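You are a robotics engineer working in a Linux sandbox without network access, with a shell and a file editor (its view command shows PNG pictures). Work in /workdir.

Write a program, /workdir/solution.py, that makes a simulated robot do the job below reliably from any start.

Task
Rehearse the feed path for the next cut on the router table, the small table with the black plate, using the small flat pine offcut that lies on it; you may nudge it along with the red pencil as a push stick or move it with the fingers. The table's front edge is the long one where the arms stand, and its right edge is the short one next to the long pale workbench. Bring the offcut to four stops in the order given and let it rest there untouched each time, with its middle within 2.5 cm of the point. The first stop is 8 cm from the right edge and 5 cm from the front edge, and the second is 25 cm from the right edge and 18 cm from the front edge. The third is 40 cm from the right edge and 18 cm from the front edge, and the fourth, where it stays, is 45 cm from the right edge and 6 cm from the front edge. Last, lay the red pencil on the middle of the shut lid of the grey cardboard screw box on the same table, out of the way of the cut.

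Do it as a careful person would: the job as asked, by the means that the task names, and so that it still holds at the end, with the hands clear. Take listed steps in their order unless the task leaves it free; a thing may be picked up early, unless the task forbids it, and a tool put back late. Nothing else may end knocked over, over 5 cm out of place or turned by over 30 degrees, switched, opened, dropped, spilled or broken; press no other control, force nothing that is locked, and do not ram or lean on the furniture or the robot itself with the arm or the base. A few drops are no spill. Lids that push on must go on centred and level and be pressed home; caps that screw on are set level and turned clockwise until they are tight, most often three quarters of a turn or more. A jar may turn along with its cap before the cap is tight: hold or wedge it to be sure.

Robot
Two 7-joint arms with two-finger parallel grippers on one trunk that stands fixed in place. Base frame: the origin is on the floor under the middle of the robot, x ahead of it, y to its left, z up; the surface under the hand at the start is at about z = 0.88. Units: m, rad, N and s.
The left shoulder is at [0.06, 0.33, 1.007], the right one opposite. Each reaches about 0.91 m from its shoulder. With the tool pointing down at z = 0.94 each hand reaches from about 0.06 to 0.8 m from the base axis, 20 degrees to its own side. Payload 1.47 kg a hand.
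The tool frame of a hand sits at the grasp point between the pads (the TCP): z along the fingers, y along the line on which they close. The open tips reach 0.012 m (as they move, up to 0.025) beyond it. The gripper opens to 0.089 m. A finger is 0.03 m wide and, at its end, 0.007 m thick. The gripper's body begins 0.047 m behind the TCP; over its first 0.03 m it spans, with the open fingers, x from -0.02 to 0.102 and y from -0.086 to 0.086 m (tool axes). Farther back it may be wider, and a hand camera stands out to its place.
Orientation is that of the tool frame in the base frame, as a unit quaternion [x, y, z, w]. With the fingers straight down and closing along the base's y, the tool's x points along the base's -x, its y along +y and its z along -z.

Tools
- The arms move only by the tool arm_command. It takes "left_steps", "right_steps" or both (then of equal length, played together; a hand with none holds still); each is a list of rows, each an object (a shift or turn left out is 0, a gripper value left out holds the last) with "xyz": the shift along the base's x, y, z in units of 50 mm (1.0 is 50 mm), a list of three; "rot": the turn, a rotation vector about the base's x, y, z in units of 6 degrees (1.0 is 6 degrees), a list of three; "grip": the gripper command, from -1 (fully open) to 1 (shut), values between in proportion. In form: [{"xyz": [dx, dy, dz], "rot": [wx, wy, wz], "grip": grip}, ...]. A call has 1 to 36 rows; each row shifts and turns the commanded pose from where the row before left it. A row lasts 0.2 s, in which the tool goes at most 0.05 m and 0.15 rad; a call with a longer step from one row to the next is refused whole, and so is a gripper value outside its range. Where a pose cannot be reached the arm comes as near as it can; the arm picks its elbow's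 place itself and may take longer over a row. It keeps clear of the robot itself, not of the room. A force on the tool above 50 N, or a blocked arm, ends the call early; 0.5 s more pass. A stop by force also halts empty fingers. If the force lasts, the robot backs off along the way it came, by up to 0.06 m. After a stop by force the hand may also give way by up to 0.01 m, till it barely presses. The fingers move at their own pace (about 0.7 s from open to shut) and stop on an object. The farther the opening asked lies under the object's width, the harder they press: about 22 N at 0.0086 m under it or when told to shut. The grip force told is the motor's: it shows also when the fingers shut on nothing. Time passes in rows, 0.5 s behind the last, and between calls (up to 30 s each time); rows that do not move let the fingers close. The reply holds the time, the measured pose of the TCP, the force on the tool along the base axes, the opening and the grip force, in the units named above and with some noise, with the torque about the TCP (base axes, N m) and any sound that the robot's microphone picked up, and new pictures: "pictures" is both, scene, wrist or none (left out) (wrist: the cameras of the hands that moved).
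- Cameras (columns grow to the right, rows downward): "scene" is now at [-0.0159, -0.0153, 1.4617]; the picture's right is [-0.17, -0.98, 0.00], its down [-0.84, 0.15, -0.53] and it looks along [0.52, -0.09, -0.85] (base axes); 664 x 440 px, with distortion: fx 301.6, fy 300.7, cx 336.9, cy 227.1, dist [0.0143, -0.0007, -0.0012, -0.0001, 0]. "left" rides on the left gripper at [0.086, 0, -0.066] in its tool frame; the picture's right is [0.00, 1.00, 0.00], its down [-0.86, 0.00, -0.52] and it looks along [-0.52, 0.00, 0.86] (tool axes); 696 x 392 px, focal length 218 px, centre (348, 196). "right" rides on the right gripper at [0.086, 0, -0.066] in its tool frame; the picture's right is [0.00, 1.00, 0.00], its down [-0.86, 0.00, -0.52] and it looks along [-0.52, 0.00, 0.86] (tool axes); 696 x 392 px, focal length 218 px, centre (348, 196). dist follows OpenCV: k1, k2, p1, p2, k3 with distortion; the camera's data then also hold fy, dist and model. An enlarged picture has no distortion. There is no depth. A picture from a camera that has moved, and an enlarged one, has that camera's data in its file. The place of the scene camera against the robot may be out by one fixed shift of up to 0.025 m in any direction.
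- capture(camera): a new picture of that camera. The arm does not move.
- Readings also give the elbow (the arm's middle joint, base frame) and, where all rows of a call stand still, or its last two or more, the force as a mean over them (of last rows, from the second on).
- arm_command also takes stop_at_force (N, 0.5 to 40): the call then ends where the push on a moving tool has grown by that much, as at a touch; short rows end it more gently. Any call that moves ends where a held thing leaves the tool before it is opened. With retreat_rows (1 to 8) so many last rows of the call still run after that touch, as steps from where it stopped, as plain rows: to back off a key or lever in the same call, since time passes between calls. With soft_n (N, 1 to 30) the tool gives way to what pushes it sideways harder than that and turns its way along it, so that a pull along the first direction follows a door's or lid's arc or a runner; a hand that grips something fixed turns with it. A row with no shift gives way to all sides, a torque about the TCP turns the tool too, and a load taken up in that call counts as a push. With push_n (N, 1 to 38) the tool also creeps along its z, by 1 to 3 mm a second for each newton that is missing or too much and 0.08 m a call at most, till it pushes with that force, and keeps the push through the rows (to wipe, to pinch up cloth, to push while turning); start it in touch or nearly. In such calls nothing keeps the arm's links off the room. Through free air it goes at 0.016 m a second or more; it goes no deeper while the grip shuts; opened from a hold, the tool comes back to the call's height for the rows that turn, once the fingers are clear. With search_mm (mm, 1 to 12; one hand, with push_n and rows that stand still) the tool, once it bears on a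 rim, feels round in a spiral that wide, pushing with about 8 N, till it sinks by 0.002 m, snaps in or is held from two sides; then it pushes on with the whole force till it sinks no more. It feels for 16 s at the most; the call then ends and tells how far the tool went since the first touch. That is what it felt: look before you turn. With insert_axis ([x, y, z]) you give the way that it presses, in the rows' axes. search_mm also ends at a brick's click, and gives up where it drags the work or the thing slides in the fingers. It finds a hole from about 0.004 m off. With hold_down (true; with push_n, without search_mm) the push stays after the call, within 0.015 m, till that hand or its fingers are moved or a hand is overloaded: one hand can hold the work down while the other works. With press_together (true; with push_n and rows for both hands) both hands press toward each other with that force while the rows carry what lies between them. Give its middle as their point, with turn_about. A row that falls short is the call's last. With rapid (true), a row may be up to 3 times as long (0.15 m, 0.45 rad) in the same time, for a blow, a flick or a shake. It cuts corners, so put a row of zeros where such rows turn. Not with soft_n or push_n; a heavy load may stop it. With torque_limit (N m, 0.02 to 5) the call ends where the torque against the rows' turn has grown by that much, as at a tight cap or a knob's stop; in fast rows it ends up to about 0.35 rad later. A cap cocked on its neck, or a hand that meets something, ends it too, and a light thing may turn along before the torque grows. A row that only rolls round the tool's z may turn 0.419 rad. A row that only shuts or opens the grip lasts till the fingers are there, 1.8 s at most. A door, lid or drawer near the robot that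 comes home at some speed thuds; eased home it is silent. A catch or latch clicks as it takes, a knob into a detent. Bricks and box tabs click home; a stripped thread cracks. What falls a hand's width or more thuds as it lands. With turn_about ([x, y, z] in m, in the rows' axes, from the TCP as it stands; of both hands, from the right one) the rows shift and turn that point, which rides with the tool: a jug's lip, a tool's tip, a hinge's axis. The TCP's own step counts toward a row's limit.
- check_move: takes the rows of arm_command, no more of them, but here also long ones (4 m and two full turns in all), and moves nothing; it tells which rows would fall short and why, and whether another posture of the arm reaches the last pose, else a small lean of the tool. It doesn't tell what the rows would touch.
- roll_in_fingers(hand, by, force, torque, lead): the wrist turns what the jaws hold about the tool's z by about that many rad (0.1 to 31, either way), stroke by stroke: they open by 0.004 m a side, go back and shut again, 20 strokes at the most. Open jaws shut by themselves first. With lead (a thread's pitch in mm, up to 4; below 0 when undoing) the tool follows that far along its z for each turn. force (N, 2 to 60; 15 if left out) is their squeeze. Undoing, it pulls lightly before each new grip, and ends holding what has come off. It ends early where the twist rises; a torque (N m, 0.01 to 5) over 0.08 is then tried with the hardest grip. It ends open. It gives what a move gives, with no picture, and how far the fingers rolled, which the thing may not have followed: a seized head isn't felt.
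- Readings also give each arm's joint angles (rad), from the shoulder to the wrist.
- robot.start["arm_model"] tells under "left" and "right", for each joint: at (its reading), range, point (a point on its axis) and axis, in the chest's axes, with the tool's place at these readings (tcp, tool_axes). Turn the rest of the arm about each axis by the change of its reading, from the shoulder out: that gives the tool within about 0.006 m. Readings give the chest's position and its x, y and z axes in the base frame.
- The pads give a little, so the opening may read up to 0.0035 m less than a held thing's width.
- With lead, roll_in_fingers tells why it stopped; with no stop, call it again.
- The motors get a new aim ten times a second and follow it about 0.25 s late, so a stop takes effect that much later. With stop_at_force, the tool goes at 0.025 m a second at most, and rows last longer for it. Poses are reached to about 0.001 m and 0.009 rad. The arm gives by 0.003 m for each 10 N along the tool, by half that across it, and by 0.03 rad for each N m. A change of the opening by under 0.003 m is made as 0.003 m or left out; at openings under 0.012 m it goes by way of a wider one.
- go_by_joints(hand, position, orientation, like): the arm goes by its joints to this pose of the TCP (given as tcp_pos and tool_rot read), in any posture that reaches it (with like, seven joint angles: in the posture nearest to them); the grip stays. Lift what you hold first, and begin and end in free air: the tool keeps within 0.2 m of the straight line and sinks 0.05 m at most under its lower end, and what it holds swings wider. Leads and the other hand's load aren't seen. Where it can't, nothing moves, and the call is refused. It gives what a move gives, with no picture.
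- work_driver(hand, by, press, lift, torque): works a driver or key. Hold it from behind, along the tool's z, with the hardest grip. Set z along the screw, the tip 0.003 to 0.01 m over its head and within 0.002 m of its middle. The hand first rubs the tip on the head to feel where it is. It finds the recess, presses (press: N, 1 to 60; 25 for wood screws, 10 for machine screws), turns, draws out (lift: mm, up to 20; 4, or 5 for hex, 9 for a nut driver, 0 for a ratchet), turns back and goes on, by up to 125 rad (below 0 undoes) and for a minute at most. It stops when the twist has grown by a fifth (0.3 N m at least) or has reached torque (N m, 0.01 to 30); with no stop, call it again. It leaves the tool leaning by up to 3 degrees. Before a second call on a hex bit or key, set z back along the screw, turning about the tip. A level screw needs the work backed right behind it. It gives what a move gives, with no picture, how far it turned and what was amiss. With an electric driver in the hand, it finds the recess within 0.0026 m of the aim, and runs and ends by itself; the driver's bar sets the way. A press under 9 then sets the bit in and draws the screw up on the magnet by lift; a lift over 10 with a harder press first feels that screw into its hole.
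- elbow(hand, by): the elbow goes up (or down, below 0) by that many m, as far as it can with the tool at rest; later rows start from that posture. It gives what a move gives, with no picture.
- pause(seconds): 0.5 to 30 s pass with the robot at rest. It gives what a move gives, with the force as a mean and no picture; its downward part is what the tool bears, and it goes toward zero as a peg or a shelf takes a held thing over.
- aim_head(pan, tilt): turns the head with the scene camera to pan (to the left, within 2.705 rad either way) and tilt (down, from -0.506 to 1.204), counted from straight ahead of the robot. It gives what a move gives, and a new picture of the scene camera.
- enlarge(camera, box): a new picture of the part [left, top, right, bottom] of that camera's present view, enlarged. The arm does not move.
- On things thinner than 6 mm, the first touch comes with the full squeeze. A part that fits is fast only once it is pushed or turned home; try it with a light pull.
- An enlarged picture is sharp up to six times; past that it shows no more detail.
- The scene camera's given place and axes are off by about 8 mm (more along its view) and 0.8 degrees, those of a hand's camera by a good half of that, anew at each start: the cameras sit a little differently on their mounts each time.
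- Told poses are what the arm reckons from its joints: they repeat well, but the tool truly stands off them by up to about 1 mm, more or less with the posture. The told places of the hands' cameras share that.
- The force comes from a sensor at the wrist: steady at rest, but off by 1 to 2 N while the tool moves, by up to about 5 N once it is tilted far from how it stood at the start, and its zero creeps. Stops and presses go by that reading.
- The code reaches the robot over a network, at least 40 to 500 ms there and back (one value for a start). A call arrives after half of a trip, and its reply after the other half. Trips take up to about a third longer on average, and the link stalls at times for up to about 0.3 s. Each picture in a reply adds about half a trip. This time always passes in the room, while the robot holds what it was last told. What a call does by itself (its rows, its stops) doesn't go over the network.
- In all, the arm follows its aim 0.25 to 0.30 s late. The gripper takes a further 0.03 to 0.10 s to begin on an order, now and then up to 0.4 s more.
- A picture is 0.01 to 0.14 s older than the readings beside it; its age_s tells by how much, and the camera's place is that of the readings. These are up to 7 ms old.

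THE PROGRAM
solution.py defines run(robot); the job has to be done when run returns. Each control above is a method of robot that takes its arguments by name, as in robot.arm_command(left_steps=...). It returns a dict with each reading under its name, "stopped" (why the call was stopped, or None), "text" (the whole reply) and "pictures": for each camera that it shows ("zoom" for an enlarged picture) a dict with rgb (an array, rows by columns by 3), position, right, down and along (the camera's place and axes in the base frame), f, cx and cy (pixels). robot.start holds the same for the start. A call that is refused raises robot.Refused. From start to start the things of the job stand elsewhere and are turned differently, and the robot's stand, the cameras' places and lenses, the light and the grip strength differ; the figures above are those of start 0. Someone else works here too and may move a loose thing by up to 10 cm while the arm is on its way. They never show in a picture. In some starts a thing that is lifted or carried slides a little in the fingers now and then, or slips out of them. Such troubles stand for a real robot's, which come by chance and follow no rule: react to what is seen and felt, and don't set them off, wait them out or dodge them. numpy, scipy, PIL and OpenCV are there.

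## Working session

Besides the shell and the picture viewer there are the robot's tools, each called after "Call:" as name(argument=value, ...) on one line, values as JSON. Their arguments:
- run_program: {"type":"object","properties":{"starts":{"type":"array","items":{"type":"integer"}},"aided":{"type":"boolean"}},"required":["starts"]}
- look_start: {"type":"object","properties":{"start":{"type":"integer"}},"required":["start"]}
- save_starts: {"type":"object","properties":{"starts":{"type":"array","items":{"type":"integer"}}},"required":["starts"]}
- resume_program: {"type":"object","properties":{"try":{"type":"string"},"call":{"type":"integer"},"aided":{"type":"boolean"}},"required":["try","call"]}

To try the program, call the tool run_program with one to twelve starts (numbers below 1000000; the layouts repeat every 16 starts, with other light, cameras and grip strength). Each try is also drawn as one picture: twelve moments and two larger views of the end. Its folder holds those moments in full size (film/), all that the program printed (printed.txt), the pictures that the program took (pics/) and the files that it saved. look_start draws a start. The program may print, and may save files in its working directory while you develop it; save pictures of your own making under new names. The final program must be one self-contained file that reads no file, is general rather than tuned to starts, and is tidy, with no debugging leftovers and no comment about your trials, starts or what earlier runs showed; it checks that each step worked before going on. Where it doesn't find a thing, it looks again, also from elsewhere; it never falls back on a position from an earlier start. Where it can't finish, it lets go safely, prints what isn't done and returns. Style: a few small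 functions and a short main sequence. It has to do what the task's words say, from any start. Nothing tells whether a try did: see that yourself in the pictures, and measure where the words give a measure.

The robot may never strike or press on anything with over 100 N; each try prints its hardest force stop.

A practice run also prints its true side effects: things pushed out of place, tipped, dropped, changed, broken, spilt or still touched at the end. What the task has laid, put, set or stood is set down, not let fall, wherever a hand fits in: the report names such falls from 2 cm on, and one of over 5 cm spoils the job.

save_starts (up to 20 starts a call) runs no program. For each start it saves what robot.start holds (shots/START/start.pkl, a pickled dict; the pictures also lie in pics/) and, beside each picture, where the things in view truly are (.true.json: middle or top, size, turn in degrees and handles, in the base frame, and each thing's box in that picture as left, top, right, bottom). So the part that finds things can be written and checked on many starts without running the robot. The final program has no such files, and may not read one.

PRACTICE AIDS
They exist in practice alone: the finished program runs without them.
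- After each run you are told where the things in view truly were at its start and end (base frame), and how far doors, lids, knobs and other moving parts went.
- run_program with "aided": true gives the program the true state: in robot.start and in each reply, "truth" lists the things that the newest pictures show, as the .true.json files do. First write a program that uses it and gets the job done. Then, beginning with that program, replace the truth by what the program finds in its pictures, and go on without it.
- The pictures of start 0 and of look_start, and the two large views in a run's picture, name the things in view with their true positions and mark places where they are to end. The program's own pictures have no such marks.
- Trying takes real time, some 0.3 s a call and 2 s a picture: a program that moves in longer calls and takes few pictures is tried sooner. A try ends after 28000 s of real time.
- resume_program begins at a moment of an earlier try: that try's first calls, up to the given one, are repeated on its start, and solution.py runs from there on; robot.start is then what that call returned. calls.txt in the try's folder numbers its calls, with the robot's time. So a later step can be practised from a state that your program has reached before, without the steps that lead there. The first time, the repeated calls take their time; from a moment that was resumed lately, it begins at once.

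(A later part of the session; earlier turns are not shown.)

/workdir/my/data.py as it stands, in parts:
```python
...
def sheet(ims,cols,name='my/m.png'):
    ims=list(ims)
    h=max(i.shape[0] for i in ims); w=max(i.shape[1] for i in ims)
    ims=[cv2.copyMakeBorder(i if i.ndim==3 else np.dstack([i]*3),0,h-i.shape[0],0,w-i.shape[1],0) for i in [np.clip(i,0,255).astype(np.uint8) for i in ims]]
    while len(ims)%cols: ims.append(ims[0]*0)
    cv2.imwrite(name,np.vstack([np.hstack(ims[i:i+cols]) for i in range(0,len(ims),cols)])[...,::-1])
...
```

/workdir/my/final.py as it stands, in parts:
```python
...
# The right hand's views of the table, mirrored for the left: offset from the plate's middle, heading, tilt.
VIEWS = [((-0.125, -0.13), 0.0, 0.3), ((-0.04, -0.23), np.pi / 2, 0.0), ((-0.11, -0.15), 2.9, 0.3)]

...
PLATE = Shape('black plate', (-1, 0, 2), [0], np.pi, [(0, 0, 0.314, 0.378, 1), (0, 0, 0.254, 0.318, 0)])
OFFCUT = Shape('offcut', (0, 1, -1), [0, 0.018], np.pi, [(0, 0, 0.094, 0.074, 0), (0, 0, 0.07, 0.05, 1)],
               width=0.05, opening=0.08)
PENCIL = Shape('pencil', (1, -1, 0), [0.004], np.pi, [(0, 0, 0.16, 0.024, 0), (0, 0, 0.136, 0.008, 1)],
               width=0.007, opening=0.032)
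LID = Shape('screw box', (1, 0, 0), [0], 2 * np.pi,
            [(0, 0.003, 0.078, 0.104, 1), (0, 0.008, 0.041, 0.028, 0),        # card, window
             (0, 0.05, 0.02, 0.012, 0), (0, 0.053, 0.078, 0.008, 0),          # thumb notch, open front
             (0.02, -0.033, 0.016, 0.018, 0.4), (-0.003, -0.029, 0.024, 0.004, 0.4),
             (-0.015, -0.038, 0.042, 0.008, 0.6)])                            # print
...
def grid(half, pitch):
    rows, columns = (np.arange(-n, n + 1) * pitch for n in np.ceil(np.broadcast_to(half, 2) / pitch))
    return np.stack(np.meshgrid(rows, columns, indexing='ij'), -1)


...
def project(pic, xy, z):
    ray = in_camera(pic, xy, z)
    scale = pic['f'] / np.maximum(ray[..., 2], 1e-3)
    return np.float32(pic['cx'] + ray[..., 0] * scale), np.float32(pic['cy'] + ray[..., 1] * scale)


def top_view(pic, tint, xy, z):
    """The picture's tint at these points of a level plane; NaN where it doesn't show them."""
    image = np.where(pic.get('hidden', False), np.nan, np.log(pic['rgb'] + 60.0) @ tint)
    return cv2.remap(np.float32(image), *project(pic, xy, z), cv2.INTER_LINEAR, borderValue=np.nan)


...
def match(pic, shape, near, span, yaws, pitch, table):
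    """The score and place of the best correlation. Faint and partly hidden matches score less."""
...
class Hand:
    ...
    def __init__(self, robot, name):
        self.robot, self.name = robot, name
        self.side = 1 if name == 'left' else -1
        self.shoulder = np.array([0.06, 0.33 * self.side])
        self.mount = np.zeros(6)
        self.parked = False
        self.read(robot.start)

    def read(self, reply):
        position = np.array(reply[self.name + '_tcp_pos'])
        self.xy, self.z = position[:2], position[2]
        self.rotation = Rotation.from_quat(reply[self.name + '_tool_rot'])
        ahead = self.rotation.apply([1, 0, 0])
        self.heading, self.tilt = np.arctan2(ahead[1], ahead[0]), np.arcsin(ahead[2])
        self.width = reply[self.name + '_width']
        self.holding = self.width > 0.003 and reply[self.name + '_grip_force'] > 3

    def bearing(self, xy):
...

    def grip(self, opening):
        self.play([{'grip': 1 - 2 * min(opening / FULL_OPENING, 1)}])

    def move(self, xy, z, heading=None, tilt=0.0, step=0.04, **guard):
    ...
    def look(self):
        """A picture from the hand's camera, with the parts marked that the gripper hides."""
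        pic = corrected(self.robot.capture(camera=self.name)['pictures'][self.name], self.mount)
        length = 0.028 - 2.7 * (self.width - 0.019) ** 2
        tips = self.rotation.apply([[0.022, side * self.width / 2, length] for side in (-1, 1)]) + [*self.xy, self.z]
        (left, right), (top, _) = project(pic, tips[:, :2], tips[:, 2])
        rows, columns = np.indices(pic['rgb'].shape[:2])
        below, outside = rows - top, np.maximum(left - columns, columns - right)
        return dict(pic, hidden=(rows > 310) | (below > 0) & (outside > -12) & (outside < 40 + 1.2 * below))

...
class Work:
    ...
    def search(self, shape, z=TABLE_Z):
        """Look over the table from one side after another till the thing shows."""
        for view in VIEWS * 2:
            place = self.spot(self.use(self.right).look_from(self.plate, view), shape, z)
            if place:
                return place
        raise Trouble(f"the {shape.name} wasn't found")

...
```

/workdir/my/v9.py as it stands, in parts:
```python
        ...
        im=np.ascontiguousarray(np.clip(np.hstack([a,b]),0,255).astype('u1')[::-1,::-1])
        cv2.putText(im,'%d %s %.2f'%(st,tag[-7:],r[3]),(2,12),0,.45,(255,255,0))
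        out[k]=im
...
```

```bash
cd /workdir; cut -c1-200 runs/007_start28/trace.txt | sed -e 's/, /,/g' | head -120; grep -h -E "FIND|STOP|FIT|SHORT" runs/007_start16/trace.txt
```

```text
go_ l n=0  t=3.5 pos=[0.3599,0.4498,1.18] w=0.0888 gf=0.0 F=[-0.1,-0.1,0.0] q=[-0.389,-0.443,0.003,1.848,0.007,1.737,0.017] 
go_ r n=0  t=7.1 pos=[0.3596,-0.4501,1.1803] w=0.0888 gf=0.0 F=[0.4,0.0,0.1] q=[-0.379,-0.443,-0.003,1.85,0.002,1.735,0.019] 
  FIND 0 black plate z=0.880 score 0.84 at [0.495 0.038] yaw -0 err None
arm r n=9  t=14.8 pos=[0.3709,-0.0915,1.1804] w=0.0888 gf=0.1 F=[0.4,-0.3,0.2] q=[-0.157,-0.574,0.616,1.911,0.201,1.44,0.424] 
arm r n=14  t=18.4 pos=[0.4546,-0.1924,1.1799] w=0.0888 gf=0.2 F=[0.2,-0.1,0.1] q=[0.059,-0.143,0.241,1.576,0.038,1.7,-1.267] 
arm r n=12  t=21.5 pos=[0.3851,-0.1122,1.1802] w=0.0888 gf=0.1 F=[0.7,0.1,0.1] q=[0.223,-0.033,0.229,1.442,0.206,1.955,-2.398] 
  FIND 1 black plate z=0.880 score 0.80 at [0.498 0.045] yaw -0 err None
FIT [ 0.  -1.3 -2.6  0.9  5.9 -1.4] Place(xy=array([ 0.25515076,-0.30388669]),yaw=np.float64(-0.0010277201984458424),z=0.88) [136,86,61,15,65,24]
arm r n=25  t=30.7 pos=[0.3701,-0.0925,1.1998] w=0.0888 gf=0.1 F=[0.0,-0.1,0.2] q=[-0.37,-0.648,0.7,1.84,0.316,1.517,0.318] 
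  FIND 2 offcut z=0.880 score 0.75 at [0.543 0.175] yaw 9 err [-2. -3.]
  FIND 3 pencil z=0.880 score 0.89 at [ 0.43  -0.205] yaw 9 err [-7. -3.]
arm r n=7  t=36.3 pos=[0.4295,-0.2046,0.9899] w=0.0888 gf=0.1 F=[0.0,-0.2,0.7] q=[-0.445,-0.368,0.686,2.255,0.246,1.192,-0.045] 
  FIND 4 pencil z=0.880 score 0.92 at [ 0.43  -0.205] yaw 9 err [-7. -3.]
arm r n=1  t=38.6 pos=[0.4296,-0.2049,0.9898] w=0.0315 gf=0.1 F=[0.1,-0.2,0.4] q=[-0.443,-0.37,0.684,2.255,0.246,1.19,-0.045] 
arm r n=2 5 t=41.5 pos=[0.4296,-0.2048,0.9351] w=0.0315 gf=0.1 F=[0.0,-0.1,0.1] q=[-0.44,-0.304,0.724,2.368,0.234,1.019,-0.023] 
  FIND 5 pencil z=0.880 score 0.92 at [ 0.43  -0.205] yaw 9 err [-7. -3.]
arm r n=8 5 t=44.3 pos=[0.4299,-0.2052,0.9064] w=0.0315 gf=0.1 F=[0.1,-0.3,0.3] q=[-0.44,-0.258,0.742,2.426,0.223,0.915,-0.012] 
arm r n=1  t=45.5 pos=[0.4298,-0.2056,0.9064] w=0.0072 gf=24.5 F=[0.1,-0.2,0.3] q=[-0.44,-0.258,0.744,2.426,0.218,0.915,-0.007] 
arm r n=1  t=46.4 pos=[0.43,-0.2042,0.9101] w=0.0072 gf=24.8 F=[0.1,-0.4,0.3] q=[-0.44,-0.258,0.742,2.412,0.218,0.934,-0.005] 
arm r n=1  t=47.2 pos=[0.4289,-0.2055,0.91] w=0.0072 gf=24.7 F=[-0.1,-0.2,0.1] q=[-0.438,-0.262,0.738,2.416,0.22,0.935,-0.01] 
arm r n=1  t=48.0 pos=[0.4293,-0.2053,0.9198] w=0.0072 gf=24.8 F=[-0.2,-0.2,-0.1] q=[-0.433,-0.284,0.726,2.405,0.229,0.96,-0.017] 
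arm r n=12  t=51.3 pos=[0.3151,-0.0444,0.9201] w=0.0072 gf=24.4 F=[-0.1,-0.6,0.0] q=[0.028,-0.332,0.777,2.423,0.278,0.972,-0.953] 
arm r n=13 3 t=54.4 pos=[0.3158,-0.0445,0.9063] w=0.0069 gf=24.7 F=[0.0,-0.3,0.4] q=[0.021,-0.3,0.794,2.442,0.262,0.929,-0.935] stopped in row 12 (right hand): the force on the tool changed 
  SHORT of [ 0.315 -0.044] 0.902
arm r n=1  t=55.4 pos=[0.3158,-0.0445,0.9062] w=0.0327 gf=0.0 F=[0.1,-0.4,0.2] q=[0.021,-0.3,0.794,2.442,0.262,0.929,-0.935] 
arm r n=1  t=56.2 pos=[0.3152,-0.0438,0.937] w=0.0327 gf=0.1 F=[-0.2,-0.3,0.2] q=[0.037,-0.347,0.752,2.384,0.276,1.035,-0.955] 
arm r n=2  t=57.3 pos=[0.3148,-0.0448,0.9914] w=0.0327 gf=0.0 F=[0.0,-0.3,-0.1] q=[0.052,-0.407,0.691,2.272,0.276,1.206,-0.967] 
arm r n=1  t=58.5 pos=[0.315,-0.0447,0.9914] w=0.0888 gf=0.1 F=[0.1,-0.4,0.1] q=[0.052,-0.405,0.691,2.271,0.274,1.208,-0.967] 
arm r n=14  t=61.9 pos=[0.3704,-0.0916,1.2004] w=0.0888 gf=0.1 F=[-0.2,-0.4,0.2] q=[-0.396,-0.649,0.716,1.827,0.326,1.531,0.307] 
  FIND 6 offcut z=0.880 score 0.75 at [0.544 0.175] yaw 8 err [-1. -3.]
  FIND 7 pencil z=0.880 score 0.90 at [ 0.318 -0.043] yaw -90 err [ 1. -6.]
go_ r n=0  t=67.7 pos=[0.3609,-0.4495,1.1799] w=0.0888 gf=0.0 F=[-0.1,-0.3,0.0] q=[-0.396,-0.44,0.01,1.847,0.007,1.735,0.014] 
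arm l n=8  t=69.9 pos=[0.37,0.1678,1.18] w=0.0888 gf=0.1 F=[0.1,-0.2,0.3] q=[-0.164,-0.684,0.45,2.03,0.206,1.454,0.244] 
arm l n=14  t=73.5 pos=[0.4558,0.269,1.18] w=0.0888 gf=0.1 F=[0.1,-0.1,0.3] q=[0.091,-0.188,0.047,1.625,0.017,1.71,-1.435] 
arm l n=12  t=76.7 pos=[0.3854,0.1883,1.18] w=0.0888 gf=0.0 F=[0.2,0.2,-0.4] q=[0.286,-0.133,0.005,1.546,0.164,1.974,-2.557] 
  FIND 8 black plate z=0.880 score 0.81 at [0.495 0.055] yaw -0 err None
FIT [ 4.5 -4.8 -4.9 -3.4  1.5 -3.5] Place(xy=array([ 0.25779796,-0.30305887]),yaw=np.float64(0.0015567333569207799),z=0.88) [133,67,64,16,39,63]
arm l n=7  t=81.2 pos=[0.5431,0.1755,0.9902] w=0.0888 gf=0.0 F=[0.3,0.0,0.6] q=[0.286,0.115,0.023,1.833,0.0,1.201,-2.693] 
  FIND 9 offcut z=0.880 score 0.85 at [0.547 0.178] yaw 7 err [ 2. -0.]
arm l n=1  t=82.9 pos=[0.5428,0.1755,0.9899] w=0.0801 gf=0.1 F=[0.0,0.2,0.4] q=[0.288,0.112,0.023,1.84,-0.003,1.194,-2.691] 
arm l n=2 5 t=85.7 pos=[0.5469,0.1775,0.9355] w=0.0801 gf=0.1 F=[-0.1,0.2,0.6] q=[0.279,0.161,0.026,1.937,-0.007,1.04,-2.712] 
  FIND 10 offcut z=0.880 score 0.84 at [0.547 0.178] yaw 6 err [ 2. -0.]
arm l n=8 5 t=88.5 pos=[0.5469,0.1778,0.906] w=0.0801 gf=0.1 F=[-0.2,0.2,0.4] q=[0.276,0.201,0.03,1.974,-0.007,0.972,-2.714] 
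arm l n=1  t=90.2 pos=[0.547,0.1777,0.9061] w=0.0501 gf=25.0 F=[-0.2,0.3,0.4] q=[0.276,0.199,0.028,1.974,-0.007,0.972,-2.712] 
arm l n=1  t=91.1 pos=[0.5465,0.1777,0.9092] w=0.0501 gf=24.8 F=[0.0,0.2,-0.1] q=[0.278,0.188,0.03,1.981,-0.01,0.967,-2.71] 
arm l n=4  t=92.5 pos=[0.4749,0.1785,0.91] w=0.0501 gf=24.3 F=[-0.2,0.3,-0.2] q=[0.291,-0.021,0.056,2.238,0.01,0.927,-2.681] 
arm l n=1  t=93.3 pos=[0.4759,0.1776,0.9203] w=0.0501 gf=24.3 F=[-0.2,0.2,0.0] q=[0.293,-0.031,0.058,2.217,0.0,0.96,-2.67] 
arm l n=22  t=98.4 pos=[0.3053,-0.225,0.9201] w=0.0501 gf=24.7 F=[-0.3,0.4,0.0] q=[0.908,0.525,0.323,1.489,-0.178,1.159,-0.312] 
arm l n=13 3 t=101.7 pos=[0.3055,-0.225,0.906] w=0.0501 gf=24.4 F=[0.0,0.2,1.1] q=[0.904,0.534,0.323,1.517,-0.178,1.119,-0.311] stopped in row 13 (left hand): the force on the tool changed b
  SHORT of [ 0.305 -0.225] 0.902
arm l n=1  t=103.0 pos=[0.3046,-0.2251,0.9064] w=0.0759 gf=0.1 F=[0.2,0.2,0.3] q=[0.904,0.534,0.323,1.518,-0.18,1.119,-0.309] 
arm l n=1  t=103.9 pos=[0.3043,-0.2244,0.9365] w=0.0759 gf=0.0 F=[-0.1,0.1,0.4] q=[0.906,0.504,0.328,1.475,-0.176,1.189,-0.311] 
arm l n=2  t=105.0 pos=[0.3048,-0.2249,0.9912] w=0.0759 gf=0.1 F=[0.0,0.0,0.1] q=[0.909,0.49,0.339,1.339,-0.161,1.34,-0.326] 
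arm l n=1  t=106.0 pos=[0.305,-0.2251,0.9908] w=0.0888 gf=0.1 F=[-0.1,0.2,0.4] q=[0.909,0.49,0.339,1.34,-0.161,1.339,-0.326] 
arm l n=2  t=107.2 pos=[0.3022,-0.2181,1.0606] w=0.0888 gf=0.0 F=[-0.1,0.2,0.6] q=[0.923,0.48,0.347,1.155,-0.155,1.531,-0.333] 
go_ l n=0  t=109.6 pos=[0.36,0.4504,1.1796] w=0.0888 gf=0.1 F=[-0.1,0.1,0.3] q=[-0.389,-0.44,0.003,1.847,0.005,1.738,0.016] 
arm r n=9  t=112.8 pos=[0.3696,-0.0929,1.1999] w=0.0888 gf=0.0 F=[-0.2,-0.5,0.0] q=[-0.18,-0.567,0.618,1.848,0.199,1.487,0.417] 
  FIND 11 offcut z=0.880 score 0.80 at [ 0.306 -0.228] yaw -90 err [ 1. -2.]
STOP (0.05,0.08) true-goal [-5. -6.]
arm r n=1  t=117.7 pos=[0.3696,-0.0929,1.1998] w=0.0888 gf=0.0 F=[0.1,-0.5,0.0] q=[-0.18,-0.567,0.618,1.848,0.199,1.487,0.417] 
  FIND 12 offcut z=0.880 score 0.79 at [ 0.306 -0.228] yaw -90 err [ 1. -2.]
  FIND 13 pencil z=0.880 score 0.90 at [ 0.317 -0.043] yaw -90 err [-0. -6.]
arm r n=14  t=124.5 pos=[0.3041,-0.2287,0.99] w=0.0888 gf=0.2 F=[0.1,-0.4,0.2] q=[0.281,-0.754,0.091,2.601,0.061,1.295,-1.246] 
  FIND 14 offcut z=0.880 score 0.83 at [ 0.306 -0.228] yaw -90 err [ 1. -2.]
arm r n=1  t=126.2 pos=[0.3044,-0.2282,0.99] w=0.0801 gf=0.0 F=[0.1,-0.4,0.3] q=[0.281,-0.754,0.091,2.601,0.063,1.293,-1.244] 
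arm r n=2 5 t=129.2 pos=[0.306,-0.2281,0.9346] w=0.0801 gf=0.1 F=[0.0,-0.4,0.2] q=[0.288,-0.712,0.098,2.737,0.068,1.117,-1.243] 
  FIND 15 offcut z=0.880 score 0.81 at [ 0.306 -0.229] yaw -90 err [ 1. -3.]
arm r n=8 5 t=132.0 pos=[0.3057,-0.2279,0.9061] w=0.0801 gf=0.0 F=[0.0,-0.8,0.2] q=[0.291,-0.675,0.096,2.803,0.079,1.014,-1.239] 
arm r n=1  t=133.8 pos=[0.3056,-0.228,0.9061] w=0.0501 gf=25.3 F=[0.2,-0.7,0.2] q=[0.291,-0.675,0.098,2.803,0.079,1.014,-1.239] 
arm r n=1  t=134.6 pos=[0.3054,-0.2279,0.9098] w=0.0501 gf=25.4 F=[0.2,-0.6,-0.4] q=[0.291,-0.681,0.103,2.794,0.072,1.028,-1.232] 
arm r n=1  t=135.4 pos=[0.3053,-0.2286,0.9097] w=0.0501 gf=24.9 F=[0.0,-0.4,-0.3] q=[0.29,-0.682,0.098,2.794,0.073,1.028,-1.237] 
arm r n=1  t=137.0 pos=[0.3055,-0.2272,0.9196] w=0.0501 gf=25.0 F=[-0.1,-0.4,-0.2] q=[0.293,-0.696,0.094,2.773,0.075,1.063,-1.237] 
arm r n=11  t=139.8 pos=[0.4354,-0.0539,0.9202] w=0.0501 gf=24.9 F=[0.1,-0.4,-0.3] q=[0.349,0.038,0.288,2.142,-0.014,0.96,-0.923] 
arm r n=13 3 t=143.0 pos=[0.4357,-0.0541,0.9062] w=0.0501 gf=25.1 F=[-0.1,-1.0,1.1] q=[0.351,0.065,0.288,2.15,-0.026,0.935,-0.915] stopped in row 13 (right hand): the force on the tool chang
  SHORT of [ 0.435 -0.054] 0.902
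arm r n=1  t=144.1 pos=[0.4357,-0.0541,0.9062] w=0.0759 gf=0.0 F=[0.0,-0.7,0.3] q=[0.351,0.065,0.288,2.15,-0.026,0.935,-0.915] 
arm r n=1  t=144.9 pos=[0.4351,-0.0552,0.9366] w=0.0759 gf=0.1 F=[0.0,-0.6,0.4] q=[0.346,0.016,0.288,2.115,-0.005,1.009,-0.93] 
arm r n=2  t=145.9 pos=[0.435,-0.0551,0.9912] w=0.0759 gf=0.1 F=[0.0,-0.8,0.2] q=[0.344,-0.035,0.284,2.009,0.01,1.162,-0.942] 
arm r n=1  t=147.0 pos=[0.4354,-0.0545,0.9911] w=0.0888 gf=0.0 F=[0.3,-0.5,0.3] q=[0.344,-0.028,0.284,2.0,0.01,1.169,-0.948] 
arm r n=14  t=150.4 pos=[0.3696,-0.0923,1.1995] w=0.0888 gf=0.0 F=[0.2,-0.6,0.2] q=[0.126,-0.476,0.447,1.852,0.044,1.466,0.559] 
  FIND 16 offcut z=0.880 score 0.85 at [ 0.436 -0.054] yaw -90 err [-0. -1.]
STOP (0.18,0.25) true-goal [-4. -3.]
arm r n=1  t=155.4 pos=[0.3692,-0.092,1.1997] w=0.0888 gf=0.0 F=[0.1,-0.7,0.4] q=[0.127,-0.476,0.447,1.85,0.044,1.468,0.557] 
  FIND 17 offcut z=0.880 score 0.85 at [ 0.436 -0.054] yaw -90 err [-0. -1.]
  FIND 18 pencil z=0.880 score 0.89 at [ 0.317 -0.044] yaw -90 err [-0. -7.]
arm r n=14  t=162.8 pos=[0.4352,-0.0539,0.9901] w=0.0888 gf=0.0 F=[0.0,-0.7,0.3] q=[0.358,-0.031,0.274,2.011,0.007,1.157,-0.944] 
  FIND 19 offcut z=0.880 score 0.87 at [ 0.436 -0.055] yaw -90 err [-0. -2.]
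arm r n=1  t=164.4 pos=[0.4352,-0.0539,0.9901] w=0.0801 gf=0.1 F=[0.1,-0.7,0.2] q=[0.358,-0.031,0.274,2.011,0.007,1.157,-0.944] 
arm r n=2 5 t=168.1 pos=[0.4356,-0.0558,0.9354] w=0.0801 gf=0.0 F=[0.2,-0.6,0.2] q=[0.358,0.016,0.274,2.117,-0.009,1.004,-0.935] 
  FIND 20 offcut z=0.880 score 0.87 at [ 0.436 -0.056] yaw -90 err [-0. -3.]
arm r n=8 5 t=170.8 pos=[0.4357,-0.0554,0.9058] w=0.0801 gf=0.0 F=[0.2,-0.6,0.2] q=[0.36,0.063,0.276,2.155,-0.017,0.93,-0.929] 
arm r n=1  t=172.6 pos=[0.436,-0.055,0.9058] w=0.0501 gf=25.1 F=[0.0,-0.7,0.0] q=[0.361,0.065,0.276,2.15,-0.026,0.935,-0.922] 
arm r n=1  t=173.4 pos=[0.435,-0.055,0.9097] w=0.0501 gf=25.2 F=[0.0,-0.8,0.0] q=[0.358,0.052,0.276,2.154,-0.014,0.937,-0.932] 
arm r n=1  t=174.3 pos=[0.4362,-0.055,0.9108] w=0.0501 gf=25.3 F=[0.2,-0.6,-0.2] q=[0.358,0.054,0.276,2.149,-0.014,0.941,-0.932] 
arm r n=1  t=175.1 pos=[0.4358,-0.0552,0.9198] w=0.0501 gf=25.0 F=[0.1,-0.5,-0.2] q=[0.358,0.04,0.276,2.136,-0.009,0.967,-0.935] 
arm r n=8  t=177.3 pos=[0.4356,0.0958,0.9195] w=0.0501 gf=24.9 F=[0.0,-0.6,-0.3] q=[0.548,0.382,0.353,1.707,-0.152,1.073,-0.616] 
arm r n=12 3 t=180.2 pos=[0.4354,0.0958,0.906] w=0.0501 gf=25.0 F=[0.0,-0.3,0.5] q=[0.546,0.401,0.351,1.721,-0.152,1.049,-0.616] stopped in row 11 (right hand): the force on the tool changed
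  SHORT of [0.436 0.096] 0.902
arm r n=1  t=181.4 pos=[0.4353,0.0958,0.906] w=0.0759 gf=0.0 F=[-0.2,-0.4,0.4] q=[0.546,0.401,0.351,1.721,-0.152,1.049,-0.616] 
arm r n=1  t=182.2 pos=[0.4352,0.0958,0.9352] w=0.0759 gf=0.0 F=[0.1,-0.4,-0.3] q=[0.55,0.374,0.356,1.672,-0.152,1.124,-0.614] 
arm r n=2  t=183.4 pos=[0.4349,0.0961,0.9914] w=0.0759 gf=0.0 F=[0.1,-0.6,0.1] q=[0.543,0.339,0.368,1.559,-0.122,1.267,-0.635] 
arm r n=1  t=184.4 pos=[0.435,0.0961,0.9914] w=0.0888 gf=0.0 F=[0.1,-0.6,0.2] q=[0.543,0.339,0.368,1.559,-0.122,1.267,-0.635] 
arm r n=14  t=187.9 pos=[0.3713,-0.0916,1.1993] w=0.0888 gf=0.1 F=[0.2,-0.6,-0.3] q=[0.302,-0.44,0.332,1.85,-0.031,1.463,0.623] 
  FIND 21 offcut z=0.880 score 0.83 at [0.435 0.097] yaw -90 err [-0. -1.]
STOP (0.18,0.4) true-goal [-5. -2.]
arm r n=1  t=192.7 pos=[0.3701,-0.092,1.2002] w=0.0888 gf=0.0 F=[-0.2,-0.7,0.1] q=[0.302,-0.438,0.337,1.843,-0.038,1.471,0.623] 
  FIND 22 offcut z=0.880 score 0.83 at [0.436 0.097] yaw -90 err [ 1. -1.]
  FIND 23 pencil z=0.880 score 0.89 at [ 0.318 -0.043] yaw -90 err [ 1. -6.]
arm r n=14  t=199.7 pos=[0.4348,0.0975,0.9898] w=0.0888 gf=0.1 F=[0.3,-0.7,0.1] q=[0.545,0.347,0.372,1.552,-0.127,1.274,-0.641] 
  FIND 24 offcut z=0.880 score 0.89 at [0.436 0.095] yaw -90 err [ 1. -3.]
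arm r n=1  t=201.3 pos=[0.4349,0.0971,0.9902] w=0.0801 gf=0.1 F=[0.2,-0.6,0.4] q=[0.543,0.346,0.372,1.553,-0.127,1.272,-0.639] 
arm r n=2 5 t=204.1 pos=[0.4361,0.0946,0.935] w=0.0801 gf=0.1 F=[0.0,-0.8,0.3] q=[0.534,0.368,0.365,1.684,-0.143,1.11,-0.632] 
  FIND 25 offcut z=0.880 score 0.89 at [0.436 0.095] yaw -90 err [ 1. -3.]
arm r n=8 5 t=206.9 pos=[0.4356,0.0948,0.9058] w=0.0801 gf=0.1 F=[0.1,-0.6,0.5] q=[0.538,0.401,0.36,1.721,-0.157,1.049,-0.621] 
arm r n=1  t=208.6 pos=[0.4356,0.0949,0.9062] w=0.0501 gf=25.3 F=[0.1,-0.7,0.6] q=[0.538,0.4,0.36,1.723,-0.157,1.049,-0.621] 
arm r n=1  t=209.5 pos=[0.4351,0.0948,0.9098] w=0.0501 gf=25.2 F=[0.1,-0.6,-0.2] q=[0.538,0.394,0.361,1.719,-0.155,1.056,-0.623] 
arm r n=1  t=210.3 pos=[0.4351,0.095,0.9098] w=0.0501 gf=24.8 F=[0.1,-0.6,0.0] q=[0.538,0.394,0.361,1.719,-0.155,1.058,-0.621] 
arm r n=1  t=211.1 pos=[0.4362,0.0947,0.9199] w=0.0501 gf=24.3 F=[0.3,-0.6,0.0] q=[0.536,0.387,0.363,1.7,-0.15,1.084,-0.627] 
arm r n=7  t=213.2 pos=[0.3151,0.1456,0.9204] w=0.0501 gf=24.4 F=[0.2,-0.6,0.1] q=[0.681,0.297,0.445,1.834,-0.152,1.04,-0.387] 
arm r n=13 3 t=216.2 pos=[0.3158,0.1457,0.9065] w=0.0501 gf=25.2 F=[0.3,-0.4,0.6] q=[0.679,0.318,0.442,1.848,-0.154,1.011,-0.387] stopped in row 12 (right hand): the force on the tool change
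  FIND 0 black plate z=0.880 score 0.84 at [0.461 0.002] yaw 1 err None
  FIND 1 black plate z=0.880 score 0.83 at [0.455 0.004] yaw -0 err None
FIT [ 0.2  2.  -0.5  5.4 -7.6 -2.4] Place(xy=array([ 0.20419103, -0.35368049]), yaw=np.float64(-0.0015930121831073374), z=0.88) [131, 79, 65, 31, 68, 42]
  FIND 2 offcut z=0.880 score 0.77 at [ 0.24  -0.207] yaw -83 err [-0. -2.]
  FIND 3 pencil z=0.880 score 0.88 at [ 0.336 -0.34 ] yaw 2 err [-5. -3.]
  FIND 4 pencil z=0.880 score 0.92 at [ 0.336 -0.34 ] yaw 2 err [-5. -3.]
  FIND 5 pencil z=0.880 score 0.92 at [ 0.336 -0.34 ] yaw 2 err [-5. -3.]
  SHORT of [ 0.475 -0.094] 0.902
  FIND 6 offcut z=0.880 score 0.78 at [ 0.241 -0.206] yaw -83 err [ 1. -1.]
  FIND 7 pencil z=0.880 score 0.87 at [ 0.477 -0.093] yaw -90 err [ 2. -6.]
  FIND 8 offcut z=0.880 score 0.79 at [ 0.242 -0.205] yaw -84 err [ 2. -0.]
  FIND 9 offcut z=0.880 score 0.77 at [ 0.242 -0.206] yaw -83 err [ 2. -1.]
  FIND 10 offcut z=0.880 score 0.74 at [ 0.258 -0.262] yaw 85 err [ 1. -2.]
  FIND 11 pencil z=0.880 score 0.87 at [ 0.477 -0.093] yaw -90 err [ 2. -6.]
  FIND 12 offcut z=0.880 score 0.82 at [ 0.258 -0.26 ] yaw 85 err [ 1. -0.]
  FIND 13 offcut z=0.880 score 0.80 at [ 0.258 -0.261] yaw 85 err [ 1. -1.]
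  SHORT of [ 0.254 -0.274] 0.902
  FIND 14 offcut z=0.880 score 0.70 at [ 0.256 -0.275] yaw -90 err [ 2. -1.]
STOP (0.05, 0.08) true-goal [-6. -4.]
  FIND 15 offcut z=0.880 score 0.70 at [ 0.255 -0.276] yaw -90 err [ 1. -2.]
  FIND 16 pencil z=0.880 score 0.86 at [ 0.477 -0.093] yaw -90 err [ 2. -6.]
  FIND 17 offcut z=0.880 score 0.82 at [ 0.256 -0.274] yaw -90 err [ 2. -0.]
  FIND 18 offcut z=0.880 score 0.79 at [ 0.256 -0.274] yaw -90 err [ 2. -0.]
  SHORT of [ 0.385 -0.103] 0.902
  FIND 19 offcut z=0.880 score 0.79 at [ 0.387 -0.103] yaw -90 err [ 3. -0.]
STOP (0.18, 0.25) true-goal [-6. -3.]
  FIND 20 offcut z=0.880 score 0.80 at [ 0.387 -0.103] yaw -90 err [ 3. -0.]
  FIND 21 pencil z=0.880 score 0.87 at [ 0.477 -0.093] yaw -90 err [ 2. -6.]
  FIND 22 offcut z=0.880 score 0.86 at [ 0.386 -0.105] yaw -90 err [ 2. -2.]
  FIND 23 offcut z=0.880 score 0.85 at [ 0.386 -0.105] yaw -90 err [ 2. -2.]
  SHORT of [0.385 0.046] 0.902
  FIND 24 offcut z=0.880 score 0.80 at [0.386 0.049] yaw -90 err [ 3. -0.]
STOP (0.18, 0.4) true-goal [-7. -1.]
  FIND 25 offcut z=0.880 score 0.80 at [0.386 0.049] yaw -90 err [ 3. -0.]
  FIND 26 pencil z=0.880 score 0.85 at [ 0.476 -0.094] yaw -90 err [ 1. -7.]
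  FIND 27 offcut z=0.880 score 0.87 at [0.386 0.045] yaw -90 err [ 3. -4.]
  FIND 28 offcut z=0.880 score 0.86 at [0.387 0.046] yaw -90 err [ 4. -3.]
  FIND 29 offcut z=0.880 score 0.65 at [0.264 0.1  ] yaw -90 err [1. 1.]
STOP (0.06, 0.45) true-goal [-7. -1.]
  FIND 30 screw box z=0.945 score 0.58 at [ 0.602 -0.293] yaw 83 err [ 1. -4.]
  FIND 31 screw box z=0.945 score 0.89 at [ 0.602 -0.29 ] yaw 83 err [ 1. -1.]
  FIND 32 screw box z=0.945 score 0.86 at [ 0.603 -0.292] yaw 84 err [ 2. -3.]
  FIND 33 pencil z=0.945 score 0.34 at [ 0.581 -0.232] yaw -0 err [ 106. -145.]
  FIND 34 pencil z=0.880 score 0.86 at [ 0.476 -0.093] yaw -90 err [ 1. -6.]
  FIND 35 pencil z=0.880 score 0.93 at [ 0.477 -0.095] yaw -90 err [ 2. -8.]
  FIND 36 pencil z=0.880 score 0.91 at [ 0.477 -0.094] yaw -90 err [ 2. -7.]
  SHORT of [ 0.604 -0.292] 0.902
  FIND 37 screw box z=0.945 score 0.74 at [ 0.602 -0.291] yaw 84 err [ 1. -2.]
  FIND 38 pencil z=0.945 score 0.89 at [ 0.605 -0.292] yaw 84 err [-0. -9.]
  FIND 39 offcut z=0.880 score 0.61 at [0.263 0.1  ] yaw -90 err [-0.  1.]
STOP (0.06, 0.45) true-goal [-7. -1.]
```

View /workdir/runs/007_start28/film.png

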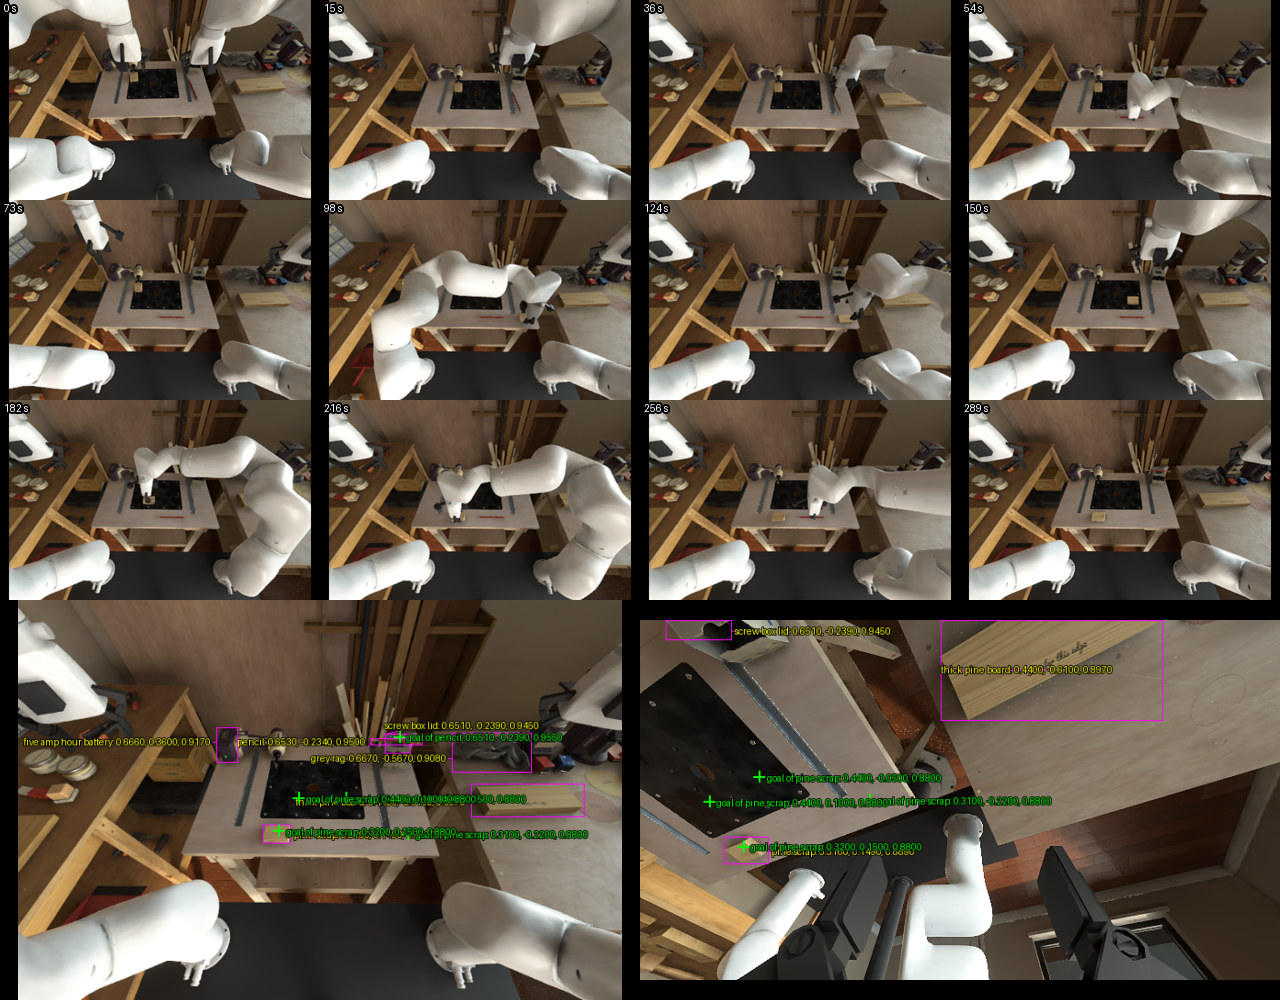

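```bash
cd /workdir; cat > my/w1.py <<'E'
import sys,pickle; sys.path.insert(0,'my')
from data import sheet
from final import *
L=pickle.load(open(sys.argv[1]+'/finds.pkl','rb'))
ims=[]
for i in map(int,sys.argv[2:]):
    name,pic,tr,f=L[i]
    sh={s.name:s for s in (PLATE,OFFCUT,PENCIL,LID)}[name]
    im=pic['rgb'].copy()
    if 'hidden' in pic: im[pic['hidden'],1]=im[pic['hidden'],1]//2+60
    xy=f['xy']+grid(0.098,0.001)
    a=cv2.remap(pic['rgb'],*project(pic,xy,f['z']+sh.heights[-1]),cv2.INTER_LINEAR)
    v=np.min([top_view(pic,sh.tint,xy,f['z']+h) for h in sh.heights],0)
    b=np.dstack([np.nan_to_num(v-np.nanmedian(v))*700+80]*3); b[np.isnan(v)]=(0,0,120)
    side=np.clip(np.vstack([a[::-1,::-1],b[::-1,::-1]]),0,255).astype('u1')[:392]
    im=np.ascontiguousarray(np.hstack([im[:392],side])); cv2.putText(im,'%d %s %.2f'%(i,name,f['score']),(2,14),0,.5,(255,255,0)); ims.append(im)
sheet(ims,2)
E
python3 my/w1.py runs/007_start16 14 29 39 30; grep -n -B6 -A3 "FIND 10 " runs/007_start16/trace.txt | cut -c1-260
```

```text
41-arm r n=1  t=80.3 pos=[0.2412, -0.2046, 0.9196] w=0.0500 gf=28.1 F=[-0.3, 0.0, -0.5] q=[0.422, -0.932, 0.168, 2.882, 0.148, 1.192, -1.208] 
42-arm r n=4  t=81.8 pos=[0.2544, -0.2742, 0.9203] w=0.0500 gf=0.0 F=[-0.4, 0.2, -0.4] q=[0.267, -1.023, 0.014, 2.922, 0.009, 1.243, -1.299] 
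43-arm r n=1  t=82.6 pos=[0.2541, -0.2743, 0.9503] w=0.0500 gf=28.4 F=[-0.5, -0.2, -0.8] q=[0.255, -1.035, 0.023, 2.841, 0.017, 1.337, -1.309] 
44-arm r n=2  t=83.6 pos=[0.254, -0.2743, 1.0052] w=0.0500 gf=28.0 F=[-0.4, -0.2, -0.4] q=[0.258, -1.025, 0.01, 2.683, 0.014, 1.48, -1.309] 
45-arm r n=1  t=84.9 pos=[0.2541, -0.2742, 1.0053] w=0.0888 gf=0.0 F=[-0.4, -0.3, -0.2] q=[0.258, -1.025, 0.01, 2.681, 0.014, 1.48, -1.309] 
46-arm r n=14  t=88.3 pos=[0.3383, -0.1298, 1.1997] w=0.0888 gf=0.1 F=[-0.4, -0.1, -0.3] q=[-0.257, -0.752, 0.546, 1.95, 0.307, 1.559, 0.244] 
47:  FIND 10 offcut z=0.880 score 0.74 at [ 0.258 -0.262] yaw 85 err [ 1. -2.]
48-  FIND 11 pencil z=0.880 score 0.87 at [ 0.477 -0.093] yaw -90 err [ 2. -6.]
49-arm r n=13  t=95.0 pos=[0.2577, -0.2621, 0.991] w=0.0888 gf=0.0 F=[-0.3, -0.2, -0.1] q=[0.237, -0.995, 0.066, 2.709, 0.056, 1.429, -1.22] 
50-  FIND 12 offcut z=0.880 score 0.82 at [ 0.258 -0.26 ] yaw 85 err [ 1. -0.]
```

View /workdir/my/m.png

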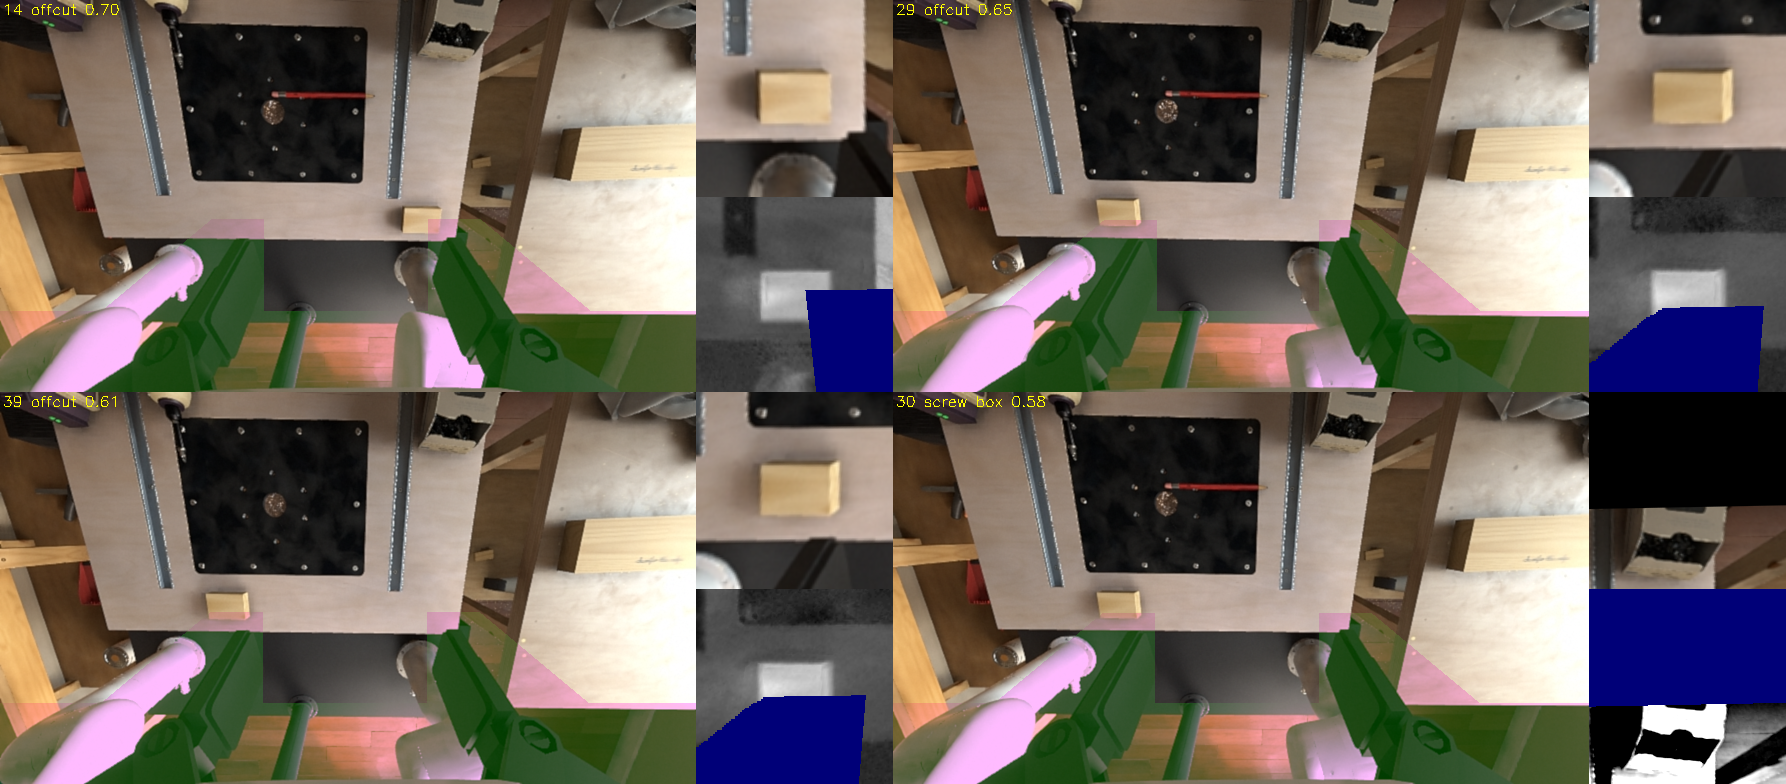

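```bash
cd /workdir
python3 - <<'E'
s=open('my/final.py').read()
def rep(a,b):
    global s
    assert s.count(a)==1,a
    s=s.replace(a,b)
rep("""        self.parked = False
        self.read(robot.start)
""","""        self.parked = self.shut = False
        self.read(robot.start)
""")
rep("""        self.holding = self.width > 0.003 and reply[self.name + '_grip_force'] > 3
""","""
    @property
    def holding(self):
        return self.shut and self.width > 0.003
""")
rep("""    def grip(self, opening):
""","""    def grip(self, opening):
        self.shut = opening == 0
""")
rep("[[0.022, side * self.width / 2, length]","[[0.018, side * self.width / 2, length]")
rep("VIEWS = [((-0.125, -0.13), 0.0, 0.3)","VIEWS = [((-0.14, -0.13), 0.0, 0.3)")
open('my/final.py','w').write(s)
E
cat my/final.py my/dbg.py > solution.py
cat > my/sum2.py <<'E'
import sys,glob,re,pickle,numpy as np
for d in sorted(glob.glob(sys.argv[1]),key=lambda s:int(s.split('start')[1])):
    T=open(d+'/trace.txt').read().split('\n')
    stops=[l.split('true-goal')[1].replace('.','').replace('  ',' ') for l in T if l.startswith('STOP')]
    sc={}
    for l in T:
        m=re.match(r'  FIND (\d+) (.*) z=(\S+) score (\S+)',l)
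        if m: sc.setdefault(m[2][:3]+('L' if m[3]!='0.880' and m[2]=='pencil' else ''),[]).append((float(m[4]),int(m[1])))
    low={k:['%d:%.2f'%(i,s) for s,i in v if s<0.7] for k,v in sc.items()}
    odd=[(i,l[:l.index('gf=')+7].replace('arm ','')+' '+l.split('] ')[-1][-45:]) for i,l in enumerate(T) if l.startswith('arm') and 'stopped' in l and ' 3 t=' not in l]
    short=[(i,l.strip()) for i,l in enumerate(T) if 'SHORT' in l and '0.902' not in l]
    sets=[re.search(r'pos=\[\S+ \S+ (\S+)\]',l)[1][2:] for l in T if ' 3 t=' in l]
    print(d.split('/')[1],''.join(stops),'\n   low',{k:v for k,v in low.items() if v},'set',' '.join(sets),odd or '',short or '')
E
```

```text
(no output)
```

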